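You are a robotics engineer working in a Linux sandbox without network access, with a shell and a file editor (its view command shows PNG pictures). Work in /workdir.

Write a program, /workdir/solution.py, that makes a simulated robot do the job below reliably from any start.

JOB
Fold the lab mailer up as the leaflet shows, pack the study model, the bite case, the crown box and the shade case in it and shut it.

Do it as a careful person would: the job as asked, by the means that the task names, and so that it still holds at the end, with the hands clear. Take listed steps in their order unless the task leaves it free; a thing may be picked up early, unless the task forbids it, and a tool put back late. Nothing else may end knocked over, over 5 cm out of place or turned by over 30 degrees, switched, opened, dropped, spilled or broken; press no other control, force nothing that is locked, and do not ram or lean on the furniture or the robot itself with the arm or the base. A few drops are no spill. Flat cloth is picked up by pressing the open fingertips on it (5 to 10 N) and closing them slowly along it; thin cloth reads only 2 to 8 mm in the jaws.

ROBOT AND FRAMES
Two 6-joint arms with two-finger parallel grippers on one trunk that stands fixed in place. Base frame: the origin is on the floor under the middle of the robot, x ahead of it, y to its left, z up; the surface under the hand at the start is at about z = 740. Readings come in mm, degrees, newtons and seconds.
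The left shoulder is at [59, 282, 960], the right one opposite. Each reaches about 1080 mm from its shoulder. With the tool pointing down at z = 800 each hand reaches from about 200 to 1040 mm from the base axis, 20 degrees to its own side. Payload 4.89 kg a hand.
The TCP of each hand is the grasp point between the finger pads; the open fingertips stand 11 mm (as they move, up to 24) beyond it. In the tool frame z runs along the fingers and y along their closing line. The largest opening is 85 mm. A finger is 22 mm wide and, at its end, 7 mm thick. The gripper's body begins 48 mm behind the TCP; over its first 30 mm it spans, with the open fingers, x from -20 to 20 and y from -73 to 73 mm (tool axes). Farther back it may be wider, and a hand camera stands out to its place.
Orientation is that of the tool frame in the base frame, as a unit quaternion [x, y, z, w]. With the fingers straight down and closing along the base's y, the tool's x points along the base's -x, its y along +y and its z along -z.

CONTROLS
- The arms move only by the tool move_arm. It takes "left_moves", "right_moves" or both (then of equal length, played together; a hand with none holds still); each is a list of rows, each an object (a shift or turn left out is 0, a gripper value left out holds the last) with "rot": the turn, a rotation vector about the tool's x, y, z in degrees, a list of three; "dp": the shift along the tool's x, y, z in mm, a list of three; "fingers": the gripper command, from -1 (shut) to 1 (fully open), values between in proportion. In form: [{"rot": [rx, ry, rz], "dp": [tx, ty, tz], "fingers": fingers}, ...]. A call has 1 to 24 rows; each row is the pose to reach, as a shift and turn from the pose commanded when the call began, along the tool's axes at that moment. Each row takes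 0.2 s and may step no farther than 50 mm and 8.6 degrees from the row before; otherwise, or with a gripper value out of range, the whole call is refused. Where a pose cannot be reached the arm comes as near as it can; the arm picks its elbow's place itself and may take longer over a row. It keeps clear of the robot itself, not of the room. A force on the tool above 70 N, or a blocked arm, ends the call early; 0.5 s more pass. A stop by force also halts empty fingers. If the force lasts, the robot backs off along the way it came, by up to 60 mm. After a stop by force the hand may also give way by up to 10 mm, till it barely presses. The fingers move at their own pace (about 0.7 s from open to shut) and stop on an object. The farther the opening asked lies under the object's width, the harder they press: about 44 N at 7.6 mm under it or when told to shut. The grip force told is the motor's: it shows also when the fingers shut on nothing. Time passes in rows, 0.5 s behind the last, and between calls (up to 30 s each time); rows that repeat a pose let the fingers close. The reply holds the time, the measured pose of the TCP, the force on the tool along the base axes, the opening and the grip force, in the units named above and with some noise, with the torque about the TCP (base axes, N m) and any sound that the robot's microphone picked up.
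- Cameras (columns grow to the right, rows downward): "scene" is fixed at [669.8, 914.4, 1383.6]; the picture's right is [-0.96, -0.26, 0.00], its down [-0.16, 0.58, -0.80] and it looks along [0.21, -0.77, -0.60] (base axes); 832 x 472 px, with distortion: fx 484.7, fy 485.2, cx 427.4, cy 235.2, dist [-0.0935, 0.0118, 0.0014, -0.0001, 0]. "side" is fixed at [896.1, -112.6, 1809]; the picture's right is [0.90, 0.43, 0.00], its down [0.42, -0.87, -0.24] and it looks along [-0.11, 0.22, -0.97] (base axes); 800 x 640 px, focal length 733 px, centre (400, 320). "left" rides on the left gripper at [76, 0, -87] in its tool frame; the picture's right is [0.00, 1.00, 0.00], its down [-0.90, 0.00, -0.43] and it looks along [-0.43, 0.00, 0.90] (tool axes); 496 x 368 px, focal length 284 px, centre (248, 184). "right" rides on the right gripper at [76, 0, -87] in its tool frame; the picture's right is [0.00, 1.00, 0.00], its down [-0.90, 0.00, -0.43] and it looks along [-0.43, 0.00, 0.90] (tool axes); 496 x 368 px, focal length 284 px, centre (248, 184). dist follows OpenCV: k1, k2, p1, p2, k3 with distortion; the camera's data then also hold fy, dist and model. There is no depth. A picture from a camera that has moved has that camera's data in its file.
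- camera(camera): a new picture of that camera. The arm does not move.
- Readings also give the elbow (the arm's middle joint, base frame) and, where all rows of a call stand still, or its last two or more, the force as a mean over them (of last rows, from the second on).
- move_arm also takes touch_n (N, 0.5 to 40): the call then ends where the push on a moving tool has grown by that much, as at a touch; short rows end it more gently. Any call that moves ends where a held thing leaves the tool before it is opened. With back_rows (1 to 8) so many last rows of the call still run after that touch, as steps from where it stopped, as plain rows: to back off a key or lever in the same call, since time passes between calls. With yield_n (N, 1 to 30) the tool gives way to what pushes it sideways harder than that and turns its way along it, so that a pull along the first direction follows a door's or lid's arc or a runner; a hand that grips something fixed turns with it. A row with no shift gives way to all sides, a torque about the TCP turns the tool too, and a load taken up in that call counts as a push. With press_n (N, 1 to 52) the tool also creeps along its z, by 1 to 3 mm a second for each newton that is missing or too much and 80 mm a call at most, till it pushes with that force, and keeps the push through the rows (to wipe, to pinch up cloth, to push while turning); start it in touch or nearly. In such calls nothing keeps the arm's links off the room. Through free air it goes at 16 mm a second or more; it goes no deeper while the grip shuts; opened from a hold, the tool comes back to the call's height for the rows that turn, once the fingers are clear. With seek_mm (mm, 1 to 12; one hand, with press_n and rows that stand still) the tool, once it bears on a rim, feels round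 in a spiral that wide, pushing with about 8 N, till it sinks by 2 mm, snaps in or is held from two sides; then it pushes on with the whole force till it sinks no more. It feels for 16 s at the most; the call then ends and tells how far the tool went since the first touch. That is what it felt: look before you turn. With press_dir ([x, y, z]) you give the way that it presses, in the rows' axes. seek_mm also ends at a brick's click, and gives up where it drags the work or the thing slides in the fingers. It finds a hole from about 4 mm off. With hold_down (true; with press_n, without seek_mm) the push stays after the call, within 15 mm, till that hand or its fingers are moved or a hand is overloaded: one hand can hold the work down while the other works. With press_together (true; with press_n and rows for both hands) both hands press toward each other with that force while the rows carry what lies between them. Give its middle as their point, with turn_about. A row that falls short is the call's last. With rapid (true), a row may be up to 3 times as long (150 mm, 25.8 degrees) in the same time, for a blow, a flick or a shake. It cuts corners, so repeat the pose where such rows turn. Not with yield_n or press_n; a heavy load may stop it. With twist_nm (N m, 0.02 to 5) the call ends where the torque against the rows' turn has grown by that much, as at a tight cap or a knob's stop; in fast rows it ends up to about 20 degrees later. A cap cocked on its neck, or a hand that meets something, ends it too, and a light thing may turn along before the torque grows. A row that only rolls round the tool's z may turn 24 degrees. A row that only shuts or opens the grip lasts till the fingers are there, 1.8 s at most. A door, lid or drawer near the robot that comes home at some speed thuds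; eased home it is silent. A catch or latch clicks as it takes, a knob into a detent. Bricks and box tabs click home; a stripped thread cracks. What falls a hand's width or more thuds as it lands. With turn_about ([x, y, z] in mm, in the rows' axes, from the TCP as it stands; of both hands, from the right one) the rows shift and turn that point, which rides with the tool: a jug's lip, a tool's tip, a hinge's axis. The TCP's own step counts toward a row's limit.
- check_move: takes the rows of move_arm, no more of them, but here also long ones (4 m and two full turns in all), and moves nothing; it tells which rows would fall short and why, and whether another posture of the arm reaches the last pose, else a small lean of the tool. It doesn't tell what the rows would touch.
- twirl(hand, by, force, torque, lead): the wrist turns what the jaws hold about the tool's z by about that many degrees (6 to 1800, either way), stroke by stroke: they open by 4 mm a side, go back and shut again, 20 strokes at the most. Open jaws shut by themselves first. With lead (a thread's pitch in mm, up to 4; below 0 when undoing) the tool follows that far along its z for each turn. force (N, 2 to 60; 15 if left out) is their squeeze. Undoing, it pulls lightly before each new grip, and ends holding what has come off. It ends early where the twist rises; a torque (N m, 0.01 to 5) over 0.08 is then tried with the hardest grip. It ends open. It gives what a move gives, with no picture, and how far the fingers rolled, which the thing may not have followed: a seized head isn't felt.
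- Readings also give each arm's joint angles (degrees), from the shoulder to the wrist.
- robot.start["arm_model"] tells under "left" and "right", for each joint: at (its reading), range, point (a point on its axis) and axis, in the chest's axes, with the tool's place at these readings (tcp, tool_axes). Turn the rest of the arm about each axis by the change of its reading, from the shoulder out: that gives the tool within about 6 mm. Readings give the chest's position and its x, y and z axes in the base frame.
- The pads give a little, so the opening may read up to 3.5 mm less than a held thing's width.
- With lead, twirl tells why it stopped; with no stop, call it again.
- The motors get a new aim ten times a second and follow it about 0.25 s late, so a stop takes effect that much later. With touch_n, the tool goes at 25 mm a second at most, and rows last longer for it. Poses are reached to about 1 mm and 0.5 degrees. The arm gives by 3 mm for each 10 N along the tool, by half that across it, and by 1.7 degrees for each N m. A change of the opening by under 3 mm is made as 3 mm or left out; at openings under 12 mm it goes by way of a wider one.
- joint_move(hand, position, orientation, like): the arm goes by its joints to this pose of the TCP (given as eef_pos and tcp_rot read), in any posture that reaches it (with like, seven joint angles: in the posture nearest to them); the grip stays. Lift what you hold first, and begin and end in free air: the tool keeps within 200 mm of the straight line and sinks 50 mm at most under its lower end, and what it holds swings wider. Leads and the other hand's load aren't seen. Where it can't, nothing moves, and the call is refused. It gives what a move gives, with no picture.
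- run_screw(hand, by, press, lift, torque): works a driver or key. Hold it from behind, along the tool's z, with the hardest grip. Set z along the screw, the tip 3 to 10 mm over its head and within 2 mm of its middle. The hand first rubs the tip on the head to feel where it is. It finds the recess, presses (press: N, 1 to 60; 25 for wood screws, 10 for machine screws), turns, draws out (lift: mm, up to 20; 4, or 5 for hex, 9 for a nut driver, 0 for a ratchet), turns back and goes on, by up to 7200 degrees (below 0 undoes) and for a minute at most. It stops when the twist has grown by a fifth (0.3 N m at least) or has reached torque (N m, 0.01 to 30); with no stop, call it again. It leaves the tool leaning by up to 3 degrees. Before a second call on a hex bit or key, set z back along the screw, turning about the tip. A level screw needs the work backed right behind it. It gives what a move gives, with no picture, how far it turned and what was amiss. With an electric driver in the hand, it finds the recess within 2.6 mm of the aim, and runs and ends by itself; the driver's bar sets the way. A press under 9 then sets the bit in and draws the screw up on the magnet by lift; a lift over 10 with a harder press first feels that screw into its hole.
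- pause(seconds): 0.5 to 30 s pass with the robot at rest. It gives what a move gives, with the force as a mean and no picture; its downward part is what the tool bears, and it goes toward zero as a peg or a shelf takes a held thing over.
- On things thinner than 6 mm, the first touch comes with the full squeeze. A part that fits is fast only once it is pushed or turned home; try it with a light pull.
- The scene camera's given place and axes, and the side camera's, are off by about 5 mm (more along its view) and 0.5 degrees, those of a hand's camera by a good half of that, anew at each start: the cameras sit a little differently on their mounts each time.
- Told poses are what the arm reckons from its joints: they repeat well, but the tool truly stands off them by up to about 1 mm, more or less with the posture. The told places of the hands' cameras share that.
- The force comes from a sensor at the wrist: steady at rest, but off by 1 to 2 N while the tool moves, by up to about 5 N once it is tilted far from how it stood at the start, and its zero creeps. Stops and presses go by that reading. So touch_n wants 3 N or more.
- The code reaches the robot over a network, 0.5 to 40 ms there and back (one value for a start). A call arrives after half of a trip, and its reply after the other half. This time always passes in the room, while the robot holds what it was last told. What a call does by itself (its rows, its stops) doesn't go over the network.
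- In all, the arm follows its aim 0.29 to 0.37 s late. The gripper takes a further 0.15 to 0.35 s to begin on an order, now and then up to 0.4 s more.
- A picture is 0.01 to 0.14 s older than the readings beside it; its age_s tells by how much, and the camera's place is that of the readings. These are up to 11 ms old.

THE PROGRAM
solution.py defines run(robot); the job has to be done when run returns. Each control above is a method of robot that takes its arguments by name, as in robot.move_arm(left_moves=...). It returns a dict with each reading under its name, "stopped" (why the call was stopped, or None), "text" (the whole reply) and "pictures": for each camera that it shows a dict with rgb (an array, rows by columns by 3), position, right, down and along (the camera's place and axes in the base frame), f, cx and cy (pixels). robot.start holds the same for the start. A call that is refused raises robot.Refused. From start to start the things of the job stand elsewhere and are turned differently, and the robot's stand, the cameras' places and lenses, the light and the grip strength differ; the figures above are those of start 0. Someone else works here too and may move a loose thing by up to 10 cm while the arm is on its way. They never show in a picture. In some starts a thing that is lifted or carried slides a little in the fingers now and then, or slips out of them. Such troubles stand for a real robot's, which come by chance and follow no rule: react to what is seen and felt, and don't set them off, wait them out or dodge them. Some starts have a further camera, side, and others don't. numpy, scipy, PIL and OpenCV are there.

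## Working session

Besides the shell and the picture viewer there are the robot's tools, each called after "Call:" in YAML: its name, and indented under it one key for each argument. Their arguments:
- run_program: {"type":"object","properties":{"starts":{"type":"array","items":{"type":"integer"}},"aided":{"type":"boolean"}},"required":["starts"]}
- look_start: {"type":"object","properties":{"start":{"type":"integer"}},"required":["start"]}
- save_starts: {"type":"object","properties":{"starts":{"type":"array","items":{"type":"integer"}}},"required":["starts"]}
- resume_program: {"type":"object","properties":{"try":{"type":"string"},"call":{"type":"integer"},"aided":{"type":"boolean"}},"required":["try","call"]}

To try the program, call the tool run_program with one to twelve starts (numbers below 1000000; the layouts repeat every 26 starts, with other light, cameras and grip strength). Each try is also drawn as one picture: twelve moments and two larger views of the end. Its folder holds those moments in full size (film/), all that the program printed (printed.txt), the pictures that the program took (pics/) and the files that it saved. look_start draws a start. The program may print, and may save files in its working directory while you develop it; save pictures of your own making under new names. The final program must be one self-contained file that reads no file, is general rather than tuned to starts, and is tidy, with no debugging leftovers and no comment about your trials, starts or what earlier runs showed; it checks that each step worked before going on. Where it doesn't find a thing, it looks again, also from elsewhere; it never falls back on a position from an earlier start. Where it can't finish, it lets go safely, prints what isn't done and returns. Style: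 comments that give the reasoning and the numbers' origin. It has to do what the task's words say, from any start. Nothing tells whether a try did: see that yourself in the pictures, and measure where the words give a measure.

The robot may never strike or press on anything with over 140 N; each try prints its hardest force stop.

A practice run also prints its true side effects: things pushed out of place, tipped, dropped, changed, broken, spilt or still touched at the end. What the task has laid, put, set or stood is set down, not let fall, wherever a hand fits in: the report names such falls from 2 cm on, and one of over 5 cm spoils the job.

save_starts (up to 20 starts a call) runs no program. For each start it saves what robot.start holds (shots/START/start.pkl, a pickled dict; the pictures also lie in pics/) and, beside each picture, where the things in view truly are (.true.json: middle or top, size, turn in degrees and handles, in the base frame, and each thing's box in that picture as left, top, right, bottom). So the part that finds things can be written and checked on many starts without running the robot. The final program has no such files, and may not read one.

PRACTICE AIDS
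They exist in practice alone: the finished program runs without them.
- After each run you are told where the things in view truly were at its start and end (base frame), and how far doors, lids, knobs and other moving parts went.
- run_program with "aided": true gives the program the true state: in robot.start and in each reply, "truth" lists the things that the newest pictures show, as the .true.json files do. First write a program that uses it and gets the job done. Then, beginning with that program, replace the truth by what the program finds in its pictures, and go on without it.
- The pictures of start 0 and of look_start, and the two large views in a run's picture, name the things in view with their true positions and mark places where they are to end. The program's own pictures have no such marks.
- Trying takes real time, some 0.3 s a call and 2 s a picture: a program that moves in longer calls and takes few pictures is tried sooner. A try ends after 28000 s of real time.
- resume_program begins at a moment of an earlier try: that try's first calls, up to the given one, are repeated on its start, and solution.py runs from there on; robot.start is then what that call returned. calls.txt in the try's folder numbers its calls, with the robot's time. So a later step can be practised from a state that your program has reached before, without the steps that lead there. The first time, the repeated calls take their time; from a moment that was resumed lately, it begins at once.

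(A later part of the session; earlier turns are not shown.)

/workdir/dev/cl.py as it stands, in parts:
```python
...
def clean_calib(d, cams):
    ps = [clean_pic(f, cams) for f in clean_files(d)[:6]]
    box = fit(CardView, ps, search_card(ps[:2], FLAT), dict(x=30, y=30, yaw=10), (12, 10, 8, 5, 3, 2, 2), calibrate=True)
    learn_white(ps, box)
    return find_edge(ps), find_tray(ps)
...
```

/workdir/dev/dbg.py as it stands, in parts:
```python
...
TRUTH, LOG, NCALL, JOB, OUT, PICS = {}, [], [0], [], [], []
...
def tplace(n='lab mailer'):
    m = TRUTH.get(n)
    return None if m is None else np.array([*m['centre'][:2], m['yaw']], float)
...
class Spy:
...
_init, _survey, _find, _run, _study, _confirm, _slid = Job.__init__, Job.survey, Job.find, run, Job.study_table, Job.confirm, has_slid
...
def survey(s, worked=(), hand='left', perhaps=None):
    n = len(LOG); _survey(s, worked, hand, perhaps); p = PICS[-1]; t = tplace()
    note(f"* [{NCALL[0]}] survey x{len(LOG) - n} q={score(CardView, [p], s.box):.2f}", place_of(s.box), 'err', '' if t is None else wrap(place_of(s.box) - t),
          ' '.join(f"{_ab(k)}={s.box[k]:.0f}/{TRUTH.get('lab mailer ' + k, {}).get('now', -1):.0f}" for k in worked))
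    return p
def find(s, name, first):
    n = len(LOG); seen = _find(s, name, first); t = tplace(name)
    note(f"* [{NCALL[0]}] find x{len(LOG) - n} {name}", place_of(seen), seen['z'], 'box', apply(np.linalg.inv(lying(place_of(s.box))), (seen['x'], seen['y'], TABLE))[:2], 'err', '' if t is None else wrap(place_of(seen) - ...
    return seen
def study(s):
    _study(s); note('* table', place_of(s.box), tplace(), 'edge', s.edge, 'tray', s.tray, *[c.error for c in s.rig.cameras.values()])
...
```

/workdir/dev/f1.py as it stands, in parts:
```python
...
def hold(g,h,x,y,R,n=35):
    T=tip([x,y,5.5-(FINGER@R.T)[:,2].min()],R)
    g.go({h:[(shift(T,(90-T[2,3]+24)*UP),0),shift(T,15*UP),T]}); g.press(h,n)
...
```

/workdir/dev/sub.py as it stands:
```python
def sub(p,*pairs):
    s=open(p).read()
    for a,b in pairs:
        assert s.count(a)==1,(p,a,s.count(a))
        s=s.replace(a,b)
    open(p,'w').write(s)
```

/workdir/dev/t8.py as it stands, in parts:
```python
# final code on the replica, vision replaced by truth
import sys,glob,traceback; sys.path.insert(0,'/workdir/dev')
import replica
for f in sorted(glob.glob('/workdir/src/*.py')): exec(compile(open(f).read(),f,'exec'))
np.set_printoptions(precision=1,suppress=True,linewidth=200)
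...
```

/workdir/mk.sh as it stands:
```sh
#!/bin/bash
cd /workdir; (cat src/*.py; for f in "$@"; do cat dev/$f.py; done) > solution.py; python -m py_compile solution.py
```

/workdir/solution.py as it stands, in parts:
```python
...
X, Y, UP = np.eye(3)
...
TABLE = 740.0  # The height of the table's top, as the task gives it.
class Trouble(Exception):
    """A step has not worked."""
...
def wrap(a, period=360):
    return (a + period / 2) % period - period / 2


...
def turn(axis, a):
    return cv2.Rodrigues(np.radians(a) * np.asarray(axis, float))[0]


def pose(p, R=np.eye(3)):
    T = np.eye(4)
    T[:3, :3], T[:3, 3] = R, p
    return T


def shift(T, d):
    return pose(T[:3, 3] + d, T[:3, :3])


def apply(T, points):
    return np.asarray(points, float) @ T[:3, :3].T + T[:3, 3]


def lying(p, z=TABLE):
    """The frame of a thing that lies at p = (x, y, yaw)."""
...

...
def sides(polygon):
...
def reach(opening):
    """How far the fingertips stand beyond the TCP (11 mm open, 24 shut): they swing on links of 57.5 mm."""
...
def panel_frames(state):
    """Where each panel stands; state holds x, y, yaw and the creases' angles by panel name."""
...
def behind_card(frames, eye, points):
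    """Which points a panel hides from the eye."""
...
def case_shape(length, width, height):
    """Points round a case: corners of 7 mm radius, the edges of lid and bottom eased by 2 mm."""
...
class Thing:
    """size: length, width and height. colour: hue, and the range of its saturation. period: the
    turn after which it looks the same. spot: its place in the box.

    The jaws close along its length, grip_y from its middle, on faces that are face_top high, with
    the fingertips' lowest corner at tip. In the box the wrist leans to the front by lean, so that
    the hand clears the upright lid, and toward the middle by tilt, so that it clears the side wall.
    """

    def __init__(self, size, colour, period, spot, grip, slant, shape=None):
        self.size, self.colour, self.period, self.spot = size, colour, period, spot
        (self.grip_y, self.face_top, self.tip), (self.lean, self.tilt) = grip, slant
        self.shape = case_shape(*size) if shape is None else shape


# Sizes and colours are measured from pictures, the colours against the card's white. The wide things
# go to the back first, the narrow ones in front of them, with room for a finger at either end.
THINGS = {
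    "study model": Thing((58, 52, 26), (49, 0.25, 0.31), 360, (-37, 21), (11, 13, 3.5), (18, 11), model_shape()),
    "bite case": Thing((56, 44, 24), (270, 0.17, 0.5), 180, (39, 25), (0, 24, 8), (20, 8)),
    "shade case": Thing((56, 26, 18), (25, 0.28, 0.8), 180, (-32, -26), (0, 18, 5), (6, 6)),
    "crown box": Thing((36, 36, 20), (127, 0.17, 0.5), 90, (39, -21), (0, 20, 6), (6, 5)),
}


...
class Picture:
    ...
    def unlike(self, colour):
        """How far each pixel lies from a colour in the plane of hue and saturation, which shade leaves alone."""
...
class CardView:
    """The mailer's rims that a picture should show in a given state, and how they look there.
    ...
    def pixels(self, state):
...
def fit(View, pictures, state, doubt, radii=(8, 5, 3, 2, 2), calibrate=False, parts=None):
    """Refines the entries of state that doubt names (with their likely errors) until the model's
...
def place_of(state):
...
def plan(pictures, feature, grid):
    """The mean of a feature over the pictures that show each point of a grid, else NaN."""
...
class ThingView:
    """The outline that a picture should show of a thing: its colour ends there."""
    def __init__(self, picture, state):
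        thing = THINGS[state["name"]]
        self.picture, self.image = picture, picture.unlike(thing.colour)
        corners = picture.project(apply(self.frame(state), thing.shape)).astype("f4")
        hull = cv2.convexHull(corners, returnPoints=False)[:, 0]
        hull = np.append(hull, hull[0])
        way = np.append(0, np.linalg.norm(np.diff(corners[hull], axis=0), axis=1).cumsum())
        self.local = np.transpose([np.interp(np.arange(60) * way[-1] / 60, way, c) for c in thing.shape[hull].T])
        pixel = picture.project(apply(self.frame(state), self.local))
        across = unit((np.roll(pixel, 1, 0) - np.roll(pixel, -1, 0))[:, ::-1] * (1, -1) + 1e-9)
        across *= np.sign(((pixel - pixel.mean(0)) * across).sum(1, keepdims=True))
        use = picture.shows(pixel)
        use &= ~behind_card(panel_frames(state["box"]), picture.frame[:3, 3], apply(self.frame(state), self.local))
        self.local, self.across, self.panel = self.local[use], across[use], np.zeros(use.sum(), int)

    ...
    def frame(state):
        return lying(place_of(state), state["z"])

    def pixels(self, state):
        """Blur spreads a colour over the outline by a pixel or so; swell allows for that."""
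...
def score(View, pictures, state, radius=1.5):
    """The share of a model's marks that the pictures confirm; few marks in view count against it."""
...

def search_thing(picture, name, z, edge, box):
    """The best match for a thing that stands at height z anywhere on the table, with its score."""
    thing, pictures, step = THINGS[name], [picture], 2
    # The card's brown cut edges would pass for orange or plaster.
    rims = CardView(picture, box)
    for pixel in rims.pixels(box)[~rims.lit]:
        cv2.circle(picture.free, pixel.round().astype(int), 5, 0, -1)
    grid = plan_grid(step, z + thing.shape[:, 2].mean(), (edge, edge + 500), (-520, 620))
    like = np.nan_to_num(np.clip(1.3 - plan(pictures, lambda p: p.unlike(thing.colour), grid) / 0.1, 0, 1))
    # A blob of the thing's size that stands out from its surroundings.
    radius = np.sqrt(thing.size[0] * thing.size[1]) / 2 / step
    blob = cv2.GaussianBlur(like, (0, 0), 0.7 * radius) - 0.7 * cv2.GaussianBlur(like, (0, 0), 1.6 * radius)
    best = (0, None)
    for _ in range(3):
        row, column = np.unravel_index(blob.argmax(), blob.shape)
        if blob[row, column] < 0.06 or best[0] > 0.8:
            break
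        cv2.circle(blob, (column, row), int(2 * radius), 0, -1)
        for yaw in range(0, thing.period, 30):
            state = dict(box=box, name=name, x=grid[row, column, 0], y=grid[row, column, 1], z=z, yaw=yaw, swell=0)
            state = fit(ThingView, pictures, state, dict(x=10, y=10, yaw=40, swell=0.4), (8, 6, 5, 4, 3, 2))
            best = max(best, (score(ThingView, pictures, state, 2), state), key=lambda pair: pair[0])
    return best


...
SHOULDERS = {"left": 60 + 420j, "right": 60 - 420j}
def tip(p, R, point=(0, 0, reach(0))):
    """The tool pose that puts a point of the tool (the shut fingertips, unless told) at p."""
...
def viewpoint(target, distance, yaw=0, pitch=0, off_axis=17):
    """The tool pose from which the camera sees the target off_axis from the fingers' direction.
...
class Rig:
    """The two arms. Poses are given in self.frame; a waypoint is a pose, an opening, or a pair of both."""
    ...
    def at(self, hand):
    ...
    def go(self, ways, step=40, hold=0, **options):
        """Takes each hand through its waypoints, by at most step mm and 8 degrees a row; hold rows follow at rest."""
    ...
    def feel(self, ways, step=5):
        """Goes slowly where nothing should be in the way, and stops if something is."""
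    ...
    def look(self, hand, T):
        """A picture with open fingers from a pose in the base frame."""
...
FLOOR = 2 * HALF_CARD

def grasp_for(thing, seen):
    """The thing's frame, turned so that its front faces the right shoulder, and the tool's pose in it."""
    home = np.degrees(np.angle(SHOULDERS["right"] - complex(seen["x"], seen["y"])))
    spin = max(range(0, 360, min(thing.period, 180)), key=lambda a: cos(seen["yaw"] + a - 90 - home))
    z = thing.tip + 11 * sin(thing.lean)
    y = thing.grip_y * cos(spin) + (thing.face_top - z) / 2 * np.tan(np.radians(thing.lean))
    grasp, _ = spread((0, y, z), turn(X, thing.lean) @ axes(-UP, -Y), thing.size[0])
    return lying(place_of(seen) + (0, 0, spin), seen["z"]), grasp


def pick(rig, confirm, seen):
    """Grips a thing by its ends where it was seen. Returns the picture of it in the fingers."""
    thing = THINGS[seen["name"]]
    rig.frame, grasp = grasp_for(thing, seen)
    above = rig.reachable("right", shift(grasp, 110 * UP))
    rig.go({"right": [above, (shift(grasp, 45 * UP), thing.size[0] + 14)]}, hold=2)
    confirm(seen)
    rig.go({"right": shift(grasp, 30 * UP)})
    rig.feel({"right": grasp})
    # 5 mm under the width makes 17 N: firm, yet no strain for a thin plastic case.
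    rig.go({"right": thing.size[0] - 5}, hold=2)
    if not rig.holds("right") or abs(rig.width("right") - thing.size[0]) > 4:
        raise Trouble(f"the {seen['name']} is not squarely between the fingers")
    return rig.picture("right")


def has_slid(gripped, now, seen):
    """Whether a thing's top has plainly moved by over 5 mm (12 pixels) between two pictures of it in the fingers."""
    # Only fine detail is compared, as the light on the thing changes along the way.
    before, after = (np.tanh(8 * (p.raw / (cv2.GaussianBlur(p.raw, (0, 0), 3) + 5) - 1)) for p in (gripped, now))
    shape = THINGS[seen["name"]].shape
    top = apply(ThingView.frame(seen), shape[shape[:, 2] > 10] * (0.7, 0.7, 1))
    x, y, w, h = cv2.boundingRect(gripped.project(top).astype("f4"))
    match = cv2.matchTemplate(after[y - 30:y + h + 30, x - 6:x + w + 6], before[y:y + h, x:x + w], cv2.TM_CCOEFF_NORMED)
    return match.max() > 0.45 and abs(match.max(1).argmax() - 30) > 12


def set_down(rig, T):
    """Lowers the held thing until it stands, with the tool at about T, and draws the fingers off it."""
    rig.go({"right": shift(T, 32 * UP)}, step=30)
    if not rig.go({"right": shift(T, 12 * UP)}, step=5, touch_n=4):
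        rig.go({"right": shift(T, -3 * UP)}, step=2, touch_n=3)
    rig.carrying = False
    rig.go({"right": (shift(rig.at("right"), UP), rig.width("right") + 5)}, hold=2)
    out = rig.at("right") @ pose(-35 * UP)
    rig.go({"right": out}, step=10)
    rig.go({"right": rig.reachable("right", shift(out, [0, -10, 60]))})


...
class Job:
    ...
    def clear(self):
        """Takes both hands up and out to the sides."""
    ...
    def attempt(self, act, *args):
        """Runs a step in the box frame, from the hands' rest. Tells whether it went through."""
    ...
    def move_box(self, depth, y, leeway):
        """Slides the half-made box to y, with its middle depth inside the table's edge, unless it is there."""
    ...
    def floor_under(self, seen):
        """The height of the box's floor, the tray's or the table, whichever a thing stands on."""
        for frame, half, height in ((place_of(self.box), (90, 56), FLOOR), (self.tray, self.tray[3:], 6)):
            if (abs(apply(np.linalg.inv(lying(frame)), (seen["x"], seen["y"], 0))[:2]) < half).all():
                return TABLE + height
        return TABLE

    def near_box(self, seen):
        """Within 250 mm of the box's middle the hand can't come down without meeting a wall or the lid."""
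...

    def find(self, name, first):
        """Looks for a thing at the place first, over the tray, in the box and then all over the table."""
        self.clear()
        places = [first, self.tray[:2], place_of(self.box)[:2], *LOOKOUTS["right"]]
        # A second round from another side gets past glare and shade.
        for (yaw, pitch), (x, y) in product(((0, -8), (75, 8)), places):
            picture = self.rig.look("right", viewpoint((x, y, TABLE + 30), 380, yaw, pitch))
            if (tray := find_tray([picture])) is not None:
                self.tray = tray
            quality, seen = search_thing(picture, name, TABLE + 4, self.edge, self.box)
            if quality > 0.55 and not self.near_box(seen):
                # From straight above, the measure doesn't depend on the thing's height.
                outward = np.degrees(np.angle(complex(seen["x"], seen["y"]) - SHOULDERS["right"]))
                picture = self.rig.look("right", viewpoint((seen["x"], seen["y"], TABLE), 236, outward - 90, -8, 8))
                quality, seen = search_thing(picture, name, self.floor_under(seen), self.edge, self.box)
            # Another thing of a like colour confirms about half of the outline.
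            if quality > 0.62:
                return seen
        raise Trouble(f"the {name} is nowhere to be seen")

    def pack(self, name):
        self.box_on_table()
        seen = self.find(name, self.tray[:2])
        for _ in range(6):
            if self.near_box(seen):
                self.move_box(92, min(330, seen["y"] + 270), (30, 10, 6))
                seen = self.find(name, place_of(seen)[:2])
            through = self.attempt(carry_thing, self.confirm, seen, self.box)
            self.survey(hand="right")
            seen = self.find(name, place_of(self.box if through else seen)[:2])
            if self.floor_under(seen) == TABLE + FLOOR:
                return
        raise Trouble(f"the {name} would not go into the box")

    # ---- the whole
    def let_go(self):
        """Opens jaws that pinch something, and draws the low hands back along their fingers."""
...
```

```bash
cd /workdir && cp -r src /tmp/src_054 && cat > /tmp/ed.py <<'E'
import sys; sys.path.insert(0,'/workdir/dev')
from sub import sub
import glob
def where(t):
    return [f for f in glob.glob('/workdir/src/*.py') if t in open(f).read()][0]
def s(a,b): sub(where(a),(a,b))
s('''    The jaws close along its length, grip_y from its middle, on faces that are face_top high, with
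    the fingertips' lowest corner at tip. In the box the wrist leans to the front by lean, so that
    the hand clears the upright lid, and toward the middle by tilt, so that it clears the side wall.
    """

    def __init__(self, size, colour, period, spot, grip, slant, shape=None):
        self.size, self.colour, self.period, self.spot = size, colour, period, spot
        (self.grip_y, self.face_top, self.tip), (self.lean, self.tilt) = grip, slant
        self.shape = case_shape(*size) if shape is None else shape
''','''    The jaws close along its length, grip_y from its middle, on faces that are face_top high, with
    the fingertips' lowest corner at tip. In the box the wrist leans to the front by lean, so that
    the hand clears the upright lid, and toward the middle by tilt, so that it clears the side wall.
    """

    def __init__(self, size, colour, period, spot, grip, slant, shape=None):
        self.size, self.colour, self.period, self.spot = size, colour, period, spot
        (self.grip_y, self.face_top, self.tip), (self.lean, self.tilt) = grip, slant
        self.shape = case_shape(*size) if shape is None else shape

    def on_side(self):
        """The same thing when a fall has left it on its long side."""
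        length, width, height = self.size
        shape = (self.shape - height / 2 * UP) @ turn(X, 90) + width / 2 * UP
        return Thing((length, height, width), self.colour, max(180, self.period), self.spot,
                     (0, width, 8), (self.lean, self.tilt), shape)
''')
s('''    "shade case": Thing((56, 26, 18), (25, 0.28, 0.8), 180, (-32, -26), (0, 18, 5), (6, 6)),
    "crown box": Thing((36, 36, 20), (127, 0.17, 0.5), 90, (39, -21), (0, 20, 6), (6, 5)),
''','''    "crown box": Thing((36, 36, 20), (127, 0.17, 0.5), 90, (39, -21), (0, 20, 6), (6, 5)),
    "shade case": Thing((56, 26, 18), (25, 0.28, 0.8), 180, (-32, -26), (0, 18, 5), (6, 6)),
''')
s('''        thing = THINGS[state["name"]]
        self.picture''','''        thing = state["thing"]
        self.picture''')
s('''        return lying(place_of(state), state["z"])
''','''        return lying(place_of(state), state["z"]) @ pose(0, turn((state["roll"], state["pitch"], 0), 1))
''')
s('''def search_thing(picture, name, z, edge, box):
    """The best match for a thing that stands at height z anywhere on the table, with its score."""
    thing, pictures, step = THINGS[name], [picture], 2
    # The card's brown cut edges would pass for orange or plaster.
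    rims = CardView(picture, box)
    for pixel in rims.pixels(box)[~rims.lit]:
        cv2.circle(picture.free, pixel.round().astype(int), 5, 0, -1)
''','''def search_thing(pictures, name, z, edge, box):
    """The best match for a thing that stands at height z anywhere on the table, with its score.

    More pictures than one also tell how it lies if it has fallen on the tray's rim or another thing.
    """
    thing, first, step = THINGS[name], pictures[:1], 2
    for picture in pictures:
        # The card's brown cut edges would pass for orange or plaster.
        rims = CardView(picture, box)
        for pixel in rims.pixels(box)[~rims.lit]:
            cv2.circle(picture.free, pixel.round().astype(int), 5, 0, -1)
''')
s('plan(pictures, lambda p: p.unlike(thing.colour), grid)','plan(first, lambda p: p.unlike(thing.colour), grid)')
s('''        for yaw in range(0, thing.period, 30):
            state = dict(box=box, name=name, x=grid[row, column, 0], y=grid[row, column, 1], z=z, yaw=yaw, swell=0)
            state = fit(ThingView, pictures, state, dict(x=10, y=10, yaw=40, swell=0.4), (8, 6, 5, 4, 3, 2))
            best = max(best, (score(ThingView, pictures, state, 2), state), key=lambda pair: pair[0])
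''','''        x, y, _ = grid[row, column]
        # It counts as lying on its side only if that fits clearly better.
        for posture, handicap in ((thing, 0), (thing.on_side(), 0.1)):
            for yaw in range(0, posture.period, 30):
                state = dict(box=box, name=name, thing=posture, x=x, y=y, z=z, yaw=yaw, roll=0, pitch=0, swell=0)
                state = fit(ThingView, first, state, dict(x=10, y=10, yaw=40, swell=0.4), (8, 6, 5, 4, 3, 2))
                if pictures[1:]:
                    state = fit(ThingView, pictures, {**state, "swell": 0},
                                dict(x=10, y=10, z=10, yaw=10, roll=8, pitch=8, swell=0.4), (12, 8, 6, 4, 3, 2))
                best = max(best, (score(ThingView, pictures, state, 2) - handicap, state), key=lambda pair: pair[0])
            if best[0] > 0.85:
                break
''')

# ---- packing
s('''def grasp_for(thing, seen):
    """The thing's frame, turned so that its front faces the right shoulder, and the tool's pose in it."""
    home = np.degrees(np.angle(SHOULDERS["right"] - complex(seen["x"], seen["y"])))
''','''def in_box(seen):
    x, y, _ = apply(np.linalg.inv(lying(place_of(seen["box"]))), (seen["x"], seen["y"], 0))
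    return abs(x) < 90 and abs(y) < 56


def tilted(thing, a):
    """A turn by a that lifts a thing's end at +x (at -x, if a < 0) about the bottom edge of its other end."""
    pivot, R = -np.sign(a) * thing.size[0] / 2 * X, turn(Y, -a)
    return pose(pivot - R @ pivot, R)


def has_room(T, opening, box):
    """Whether the open hand is clear of the card, and its body and camera of what stands on the table."""
    y, z = opening / 2, reach(opening)
    finger = [(11, y + 5, z), (8, y + 12, z - 8), (8, y + 12, z - 38), (11, y + 27, z - 44), (11, y + 31, z - 50)]
    body = [(0, 73, -75), (-56, 19, -74), (-38, 20, -200), (95, 14, -85)]
    fingers = apply(T, [(i * a, j * b, c) for a, b, c in finger for i in (1, -1) for j in (1, -1)])
    body = apply(T, [(a, j * b, c) for a, b, c in body for j in (1, -1)])
    cut_off = behind_card(panel_frames(box), apply(T, -30 * UP), np.concatenate([fingers, body]))
    return body[:, 2].min() > TABLE + 40 and not cut_off.any()


def grasp_for(seen):
    """The frame in which a thing is taken, and the tool's pose in that frame.

    It is the thing's own, with the front toward the right shoulder or the box's front, and slanted
    as little as gives the hand room. The thing then hangs askew by as much and settles when it is set down.
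    """
    thing = seen["thing"]
    home = 180 if in_box(seen) else np.degrees(np.angle(SHOULDERS["right"] - complex(seen["x"], seen["y"])))
''')
s('''    return lying(place_of(seen) + (0, 0, spin), seen["z"]), grasp
''','''    for lean, tilt in sorted(product(range(-21, 15, 7), range(-8, 9, 4)), key=np.linalg.norm):
        frame = ThingView.frame(seen) @ pose(0, turn(UP, spin) @ turn(X, lean)) @ tilted(thing, tilt)
        if has_room(frame @ grasp, thing.size[0] + 14, seen["box"]):
            return frame, grasp
    raise Trouble(f"the hand has no room at the {seen['name']}")
''')
s('''    thing = THINGS[seen["name"]]
    rig.frame, grasp = grasp_for(thing, seen)
''','''    thing = seen["thing"]
    rig.frame, grasp = grasp_for(seen)
''')
s('''    rig.feel({"right": grasp})
    # 5 mm''','''    if rig.go({"right": grasp}, step=5, touch_n=8):
        # A fingertip has met a neighbour or the tray's rim; from just over that the jaws may still take hold.
        rig.go({"right": shift(rig.at("right"), 1.5 * UP)})
    # 5 mm''')
s('''    shape = THINGS[seen["name"]].shape
''','''    shape = seen["thing"].shape
''')
s('''shift(T, -3 * UP)}, step=2''','''shift(T, -8 * UP)}, step=2''')
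s('''    thing = THINGS[seen["name"]]
    source, grasp = grasp_for(thing, seen)
    x, y = thing.spot
    # The thing tilts about its inner bottom edge, so that this edge lands first and it settles by a few mm.
    pivot, tilt = -np.sign(x) * thing.size[0] / 2 * X, turn(Y, -np.sign(x) * thing.tilt)
    laid = pose((x, y, FLOOR) + pivot - tilt @ pivot, tilt) @ grasp
    # It travels low, so that a slip is no long fall, and rises over the side wall (64 mm) only at the box.
    way_in = [shift(grasp, offset) for offset in ([190, -30, 48], [175, -30, 81], [0, -15, 81])]
''','''    thing = seen["thing"]
    source, grasp = grasp_for(seen)
    x, y = thing.spot
    # The thing's inner bottom edge lands first, and it settles by a few mm.
    laid = pose((x, y, FLOOR)) @ tilted(thing, np.sign(x) * thing.tilt) @ grasp
    # It travels low, so that a slip is no long fall, and rises over the side wall (64 mm) only at the box.
    outside = [] if in_box(seen) else [(195, -10, 46), (175, -20, 81)]
    way_in = [shift(grasp, offset) for offset in [*outside, (0, -15, 81)]]
''')

# ---- job
s('''        """The height of the box's floor, the tray's or the table, whichever a thing stands on."""
        for frame, half, height in ((place_of(self.box), (90, 56), FLOOR), (self.tray, self.tray[3:], 6)):
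            if (abs(apply(np.linalg.inv(lying(frame)), (seen["x"], seen["y"], 0))[:2]) < half).all():
                return TABLE + height
        return TABLE
''','''        """The height of the box's floor, the tray's or the table, whichever a thing stands on."""
        in_tray = (abs(apply(np.linalg.inv(lying(self.tray)), (seen["x"], seen["y"], 0))[:2]) < self.tray[3:]).all()
        return TABLE + (FLOOR if in_box(seen) else 6 * in_tray)
''')
s('''    def find(self, name, first):
''','''    def study(self, seen, picture, upset):
        """Measures a thing that a picture shows; if it may have been upset, also from two sides."""
        rig, spot, near = self.rig, (seen["x"], seen["y"], TABLE), self.near_box(seen)
        outward = np.degrees(np.angle(complex(seen["x"], seen["y"]) - SHOULDERS["right"]))
        # From straight above, the measure doesn't depend on the thing's height.
        pictures = [picture if near else rig.look("right", viewpoint(spot, 236, outward - 90, -8, 8))]
        if upset:
            views = [(420, yaw, 3) for yaw in (-50, 75)] if near else [(270, outward + yaw, 18) for yaw in (-50, 50)]
            pictures += [rig.look("right", viewpoint(spot, *view)) for view in views]
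        return search_thing(pictures, seen["name"], self.floor_under(seen), self.edge, self.box)

    def find(self, name, first, upset=False):
''')
s('''            quality, seen = search_thing(picture, name, TABLE + 4, self.edge, self.box)
            if quality > 0.55 and not self.near_box(seen):
                # From straight above, the measure doesn't depend on the thing's height.
                outward = np.degrees(np.angle(complex(seen["x"], seen["y"]) - SHOULDERS["right"]))
                picture = self.rig.look("right", viewpoint((seen["x"], seen["y"], TABLE), 236, outward - 90, -8, 8))
                quality, seen = search_thing(picture, name, self.floor_under(seen), self.edge, self.box)
''','''            quality, seen = search_thing([picture], name, TABLE + 4, self.edge, self.box)
            if quality > 0.5:
                quality, seen = self.study(seen, picture, upset or yaw != 0)
''')
s('''        # A second round from another side gets past glare and shade.
''','''        # A second round, from another side and with more care, gets past glare and shade.
''')
s('''            if self.near_box(seen):
                self.move_box(92, min(330, seen["y"] + 270), (30, 10, 6))
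                seen = self.find(name, place_of(seen)[:2])
            through = self.attempt(carry_thing, self.confirm, seen, self.box)
            self.survey(hand="right")
            seen = self.find(name, place_of(self.box if through else seen)[:2])
            if self.floor_under(seen) == TABLE + FLOOR:
                return
        raise Trouble(f"the {name} would not go into the box")
''','''            if self.near_box(seen) and not in_box(seen):
                self.move_box(92, min(330, seen["y"] + 270), (30, 10, 6))
                seen = self.find(name, place_of(seen)[:2], upset=True)
            through = self.attempt(carry_thing, self.confirm, seen, self.box)
            self.survey(hand="right")
            seen = self.find(name, place_of(self.box if through else seen)[:2], upset=not (through or self.doubted))
            # What has only fallen into the box is taken up again and put in its place, if the hand gets at it.
            if through and in_box(seen):
                return
        if not in_box(seen):
            raise Trouble(f"the {name} would not go into the box")
''')
E
python /tmp/ed.py && ./mk.sh && awk 'length>120' solution.py
python - <<'E'
import sys; sys.path.insert(0,'/workdir/dev')
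from sub import sub
sub('/workdir/dev/dbg.py',("def find(s, name, first):\n    n = len(LOG); seen = _find(s, name, first); t = tplace(name)\n","def find(s, name, first, upset=False):\n    n = len(LOG); seen = _find(s, name, first, upset); t = tplace(name); F = ThingView.frame(seen)\n"),
("'err', '' if t is None else wrap(place_of(seen) - t, THINGS[name].period))","seen['thing'].size, 'rp', np.array([seen['roll'], seen['pitch']]), 'err', *([] if t is None else [apply(F, (0, 0, seen['thing'].size[2] / 2)) - TRUTH[name]['centre'], round(wrap(seen['yaw'] - t[2], THINGS[name].period)), 'tilt', TRUTH[name]['tilt']]))"))
E
cat > dev/r6.py <<'E'

OPEN = {**MADE, 'tuck flap': 0, 'left lid wing': 0, 'right lid wing': 0}
_play = Rig.play
DROP = [None]
def play(self, paths, **o):
    # test only: opens the fingers after a set number of carried mm
    if self.carrying and DROP[0] is not None and 'right' in paths:
        p = self.aim['right'][:3, 3]
        for i, (T, w) in enumerate(paths['right']):
            q = apply(np.linalg.inv(lying(place_of(JOB[0].box))), T[:3, 3])
            kind, v = DROP[0]
            if kind == 'd': DROP[0] = (kind, v - np.linalg.norm(T[:3, 3] - p)); p = T[:3, 3]
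            if (kind == 'd' and DROP[0][1] < 0) or (kind == 'x' and q[0] < v):
                DROP[0] = None; self.carrying = False
                _play(self, {'right': paths['right'][:i + 1] + [(T, w + 14)] * 4})
                raise Trouble(f'TEST drop at {q}')
    return _play(self, paths, **o)
Rig.play = play
_pick = pick
def pick(rig, confirm, seen):
    r = _pick(rig, confirm, seen)
    DROP[0] = DROPS[seen['name']].pop(0) if DROPS.get(seen['name']) else None
    return r
def run(robot):
    job = Job(Spy(robot)); rig = job.rig
    try:
        job.edge, job.tray = clean_calib(RUN, rig.cameras)
        job.box = {**OPEN, 'x': job.edge + 92, 'y': 175, 'yaw': -90}
        job.let_go(); job.survey(hand='right')
        for name in DROPS:
            if FIRST_UPSET and name == list(DROPS)[0]:
                f = job.find; job.find = lambda n, p, upset=False: (job.__dict__.pop('find'), f(n, p, True))[1]
            job.pack(name)
        job.clear()
    except Exception: traceback.print_exc(file=sys.stdout)
    finally:
        j = job; pickle.dump(dict(log=LOG, cams={h: (c.error, c.white) for h, c in j.rig.cameras.items()}, edge=j.edge, tray=j.tray), open('log.pkl', 'wb'))
E
./mk.sh dbg cl r6; cat >> solution.py <<'E'
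RUN, FIRST_UPSET = '055_start159', True
DROPS = {'study model': [('x', 40)], 'bite case': [('d', 90), ('x', 100)], 'crown box': [('d', 110), ('x', 110)], 'shade case': [('d', 70), ('x', 90)]}
E
```

```text
(no output)
```

Call:
resume_program:
  try: "055_start159"
  call: 216
  aided: true

```text
start 159: the program ran to its end; ended at 1053 s after 399 calls; force stops 0; side effects: bite case was let fall 4 cm into its place; crown box was let fall 4 cm into its place; picture: runs/058_start159/film.png
truly, at the start (base frame, mm): lab mailer middle [766.0, 207.0, 741.0], turned -100.0 degrees; study model middle [845.0, -140.0, 759.0], turned 115.0 degrees; lab mailer inside top [770.0, 206.0, 743.0], turned -100.0 degrees; bite case middle [810.0, -62.0, 758.0], turned 115.0 degrees; crown box middle [774.0, -175.0, 756.0], turned 115.0 degrees; shade case middle [741.0, -93.0, 755.0], turned 115.0 degrees; lab mailer left front ear middle [702.0, 339.0, 741.0], turned to -0.0 degrees (shut 90.0, open 0.0); lab mailer front wall middle [680.0, 221.0, 741.0], turned to 0.0 degrees (shut 90.0, open 0.0); lab mailer left outer wall middle [788.0, 334.0, 741.0], turned to -0.0 degrees (shut 90.0, open 0.0); lab mailer left wall top middle [794.0, 367.0, 741.0], turned to 0.0 degrees (shut 90.0, open 0.0); lab mailer left inner wall middle [799.0, 400.0, 741.0], turned to 0.0 degrees (shut 90.0, open 0.0); lab mailer right front ear middle [661.0, 103.0, 741.0], turned to -0.0 degrees (shut 90.0, open 0.0); lab mailer left back ear middle [871.0, 310.0, 741.0], turned to 0.0 degrees (shut 90.0, open 0.0); lab mailer back wall middle [852.0, 192.0, 741.0], turned to -0.0 degrees (shut 90.0, open 0.0); lab mailer right outer wall middle [744.0, 79.0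, 741.0], turned to -0.0 degrees (shut 90.0, open 0.0); lab mailer right wall top middle [738.0, 46.0, 741.0], turned to 0.0 degrees (shut 90.0, open 0.0)
truly, at the end (base frame, mm): lab mailer middle [660.0, 296.0, 741.0], turned -90.0 degrees; study model middle [678.0, 335.0, 756.0], turned 95.0 degrees; lab mailer inside top [664.0, 296.0, 743.0], turned -90.0 degrees; bite case middle [641.0, 219.0, 771.0], turned 18.0 degrees; crown box middle [638.0, 258.0, 753.0], turned 87.0 degrees; shade case middle [634.0, 325.0, 756.0], turned 91.0 degrees; lab mailer left lid wing middle [717.0, 406.0, 858.0], turned to 0.0 degrees (shut 90.0, open 0.0); lab mailer right lid wing middle [718.0, 187.0, 858.0], turned to 0.0 degrees (shut 90.0, open 0.0); lab mailer right wall top middle [661.0, 201.0, 803.0], turned to 89.7 degrees (shut 90.0, open 0.0); lab mailer left wall top middle [660.0, 391.0, 803.0], turned to 88.7 degrees (shut 90.0, open 0.0); lab mailer right front ear middle [629.0, 201.0, 771.0], turned to 89.5 degrees (shut 90.0, open 0.0); lab mailer right outer wall middle [661.0, 198.0, 772.0], turned to 89.5 degrees (shut 90.0, open 0.0); lab mailer left outer wall middle [660.0, 395.0, 772.0], turned to 89.5 degrees (shut 90.0, open 0.0); lab mailer right inner wall middle [661.0, 205.0, 773.0], turned to 89.6 degrees (shut 90.0, open 0.0); lab mailer left inner wall middle [660.0, 388.0, 773.0], turned to 90.6 degrees (shut 90.0, open 0.0); lab mailer tuck flap middle [717.0, 296.0, 939.0], turned to 1.1 degrees (shut 90.0, open 0.0)
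truly, parts that move: lab mailer left front ear turns from 90 (shut) to 0 (open) degrees: -0 at the start, -0 to 89.5 on the way, 89.5 at the end; lab mailer front wall turns from 90 (shut) to 0 (open) degrees: 0 at the start, 0 to 89.8 on the way, 89.8 at the end; lab mailer left outer wall turns from 90 (shut) to 0 (open) degrees: -0 at the start, -0 to 89.5 on the way, 89.5 at the end; lab mailer left wall top turns from 90 (shut) to 0 (open) degrees: 0 at the start, 0 to 88.7 on the way, 88.7 at the end; lab mailer left inner wall turns from 90 (shut) to 0 (open) degrees: 0 at the start, 0 to 90.6 on the way, 90.6 at the end; lab mailer right front ear turns from 90 (shut) to 0 (open) degrees: -0 at the start, -0 to 89.5 on the way, 89.5 at the end; lab mailer left back ear turns from 90 (shut) to 0 (open) degrees: 0 at the start, 0 to 89.5 on the way, 89.5 at the end; lab mailer back wall turns from 90 (shut) to 0 (open) degrees: -0 at the start, -0 to 89.6 on the way, 89.6 at the end
Looking again: TEST drop at [ 29.2 -31.8 106.4].
Looking again: the study model is not squarely between the fingers.
Looking again: TEST drop at [225.1  95.7  76.4].
Looking again: TEST drop at [ 87.5 -22.1 111.4].
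Looking again: the hand has no room at the bite case.
Looking again: the hand has no room at the bite case.
Looking again: the hand has no room at the bite case.
Looking again: the hand has no room at the bite case.
Looking again: the arm stopped in row 3 (right hand): the held thing left the tool; the commanded pose is now the measured one.
Looking again: TEST drop at [ 87.5 -19.2 111. ].
Looking again: TEST drop at [235.2  28.2  71.9].
Looking again: the shade case may have been moved.
Looking again: TEST drop at [ 87.5 -18.7 109.9].
```

```bash
cd /workdir && grep '^\*' $(ls -d runs/* | tail -1)/trace.txt | grep -v hardest | grep -v survey | cut -c1-200
```

```text
* [14] find x4 study model [755.8 -76.6 101.6] 755.6482482852966 box [251.9  94.9] (58, 52, 26) rp [-4.9  6.5] err [-2.5 -0.4  0.5] 2 tilt 22
* [18] confirm pick q=0.90
* [36] find x3 study model [631.3 141.8  89.2] 742.4278913399291 box [ 33.7 -27.4] (58, 52, 26) rp [-0.8 -7.2] err [ 0.1 -0.8 -0.7] 0 tilt 0
* [39] confirm pick q=0.75
* [55] find x3 study model [632.7 143.1  87.4] 741.0481872823185 box [ 36.2 -25.7] (58, 52, 26) rp [-4.6 -3.3] err [-0.4 -0.6 -2. ] -4 tilt 0
* [58] confirm pick q=0.73
* [79] find x1 study model [675.3 217.5  93.9] 742.8 box [-38.9  17.1] (58, 52, 26) rp [0 0] err [-0.7  0.5 -0.2] -1 tilt 0
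* [84] find x2 bite case [810.  -61.3 114. ] 746.0 box [238.3 155. ] (56, 44, 24) rp [0 0] err [-0.   0.7  0. ] -1 tilt 0
* [88] confirm pick q=0.89
* [108] find x4 bite case [756.1 -52.8 116.6] 749.6205023380932 box [230.8 100.9] (56, 44, 24) rp [-0.1 -5.8] err [-0.3  0.1 -0.4] -1 tilt 8
* [112] confirm pick q=0.75
* [130] find x3 bite case [631.6 107.4  -0.5] 759.4860784899356 box [ 71.7 -25.5] (56, 24, 44) rp [8.3 2.4] err [-6.5  2.3 10.2] -8 tilt 90
* [141] find x3 bite case [632.9 105.4 178.3] 758.0263133176791 box [ 73.8 -24.1] (56, 24, 44) rp [-5.4 -0.5] err [-5.9  1.4  8.9] -9 tilt 90
* [152] find x3 bite case [633.  105.9  -0.9] 757.502951472224 box [ 73.2 -24.6] (56, 24, 44) rp [6.4 0.3] err [-5.9  1.4  8.4] -8 tilt 90
* [163] find x3 bite case [633.1 105.8  -0.5] 757.9961321627835 box [ 73.2 -24.3] (56, 24, 44) rp [5.9 0.1] err [-5.9  1.5  8.9] -7 tilt 90
* [174] find x3 bite case [633.  105.2  -0.7] 758.0934201706166 box [ 74.2 -24.3] (56, 24, 44) rp [ 5.2 -0. ] err [-6.   1.2  9. ] -8 tilt 90
* [179] find x2 crown box [ 773.6 -174.7   23.7] 746.0 box [352.6 119.1] (36, 36, 20) rp [0 0] err [-0.4  0.3  0. ] -1 tilt 0
* [183] confirm pick q=0.91
* [188] carry_thing:1354 ['stopped in row 3 (right hand): the held thing left the tool; the commanded pose is now the measured one']
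* [202] find x4 crown box [ 770.  -167.4   18.8] 746.224176667816 box [345.4 115.3] (36, 36, 20) rp [-1.2  0.3] err [ 0.  -0.2  0.2] -1 tilt 0
* [206] confirm pick q=0.91
* [236] find x9 crown box [641.9  95.   -5.1] 801.3861334814744 box [ 84.2 -15.6] (36, 36, 20) rp [-9.   3.8] err [ 0.7  0.5 -0.8] -3 tilt 11
* [239] confirm pick q=0.87
* [259] find x1 crown box [636.6 141.   -3.9] 742.8 box [ 38.3 -21.6] (36, 36, 20) rp [0 0] err [ 0.6 -0.  -0.2] 0 tilt 0
* [264] find x2 shade case [725.8 -96.  116.7] 746.0 box [274.7  69.1] (56, 26, 18) rp [0 0] err [-0.2 -0.   0. ] 0 tilt 0
* [268] confirm pick q=0.90
* [286] find x3 shade case [693.8 -41.8  44.7] 746.4222513988668 box [220.8  36.8] (56, 26, 18) rp [-2.  -1.7] err [-2.6 -0.8  2.4] 0 tilt 90
* [290] confirm drag_box q=0.85
* [309] find x4 shade case [695.  -40.8  45.1] 740.1524021957231 box [268.8  33.7] (56, 18, 26) rp [ 0.2 -0.3] err [-1.1  0.1  0.2] 0 tilt 90
* [313] confirm pick q=0.05
* [321] find x1 shade case [750.8  25.6  45.8] 740.0 box [201.9  89.3] (56, 26, 18) rp [0 0] err [-0.2 -0.4 -4. ] 0 tilt 90
* [325] confirm drag_box q=0.85
* [344] find x4 shade case [750.6  26.2  46.4] 740.0048859372531 box [270.3  89. ] (56, 18, 26) rp [-0.6 -0.4] err [-0.6  0.2  0. ] 0 tilt 90
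* [348] confirm pick q=0.92
* [374] find x7 shade case [644.2 214.5  93.3] 803.7034150075892 box [ 81.5 -16.6] (56, 26, 18) rp [-4.7 -3.4] err [-0.5 -0.1 -2.3] 2 tilt 90
* [377] confirm pick q=0.66
* [398] find x1 shade case [635.  325.3  93.2] 742.8 box [-29.4 -25.5] (56, 26, 18) rp [0 0] err [ 1.   0.3 -4.2] 2 tilt 90
```

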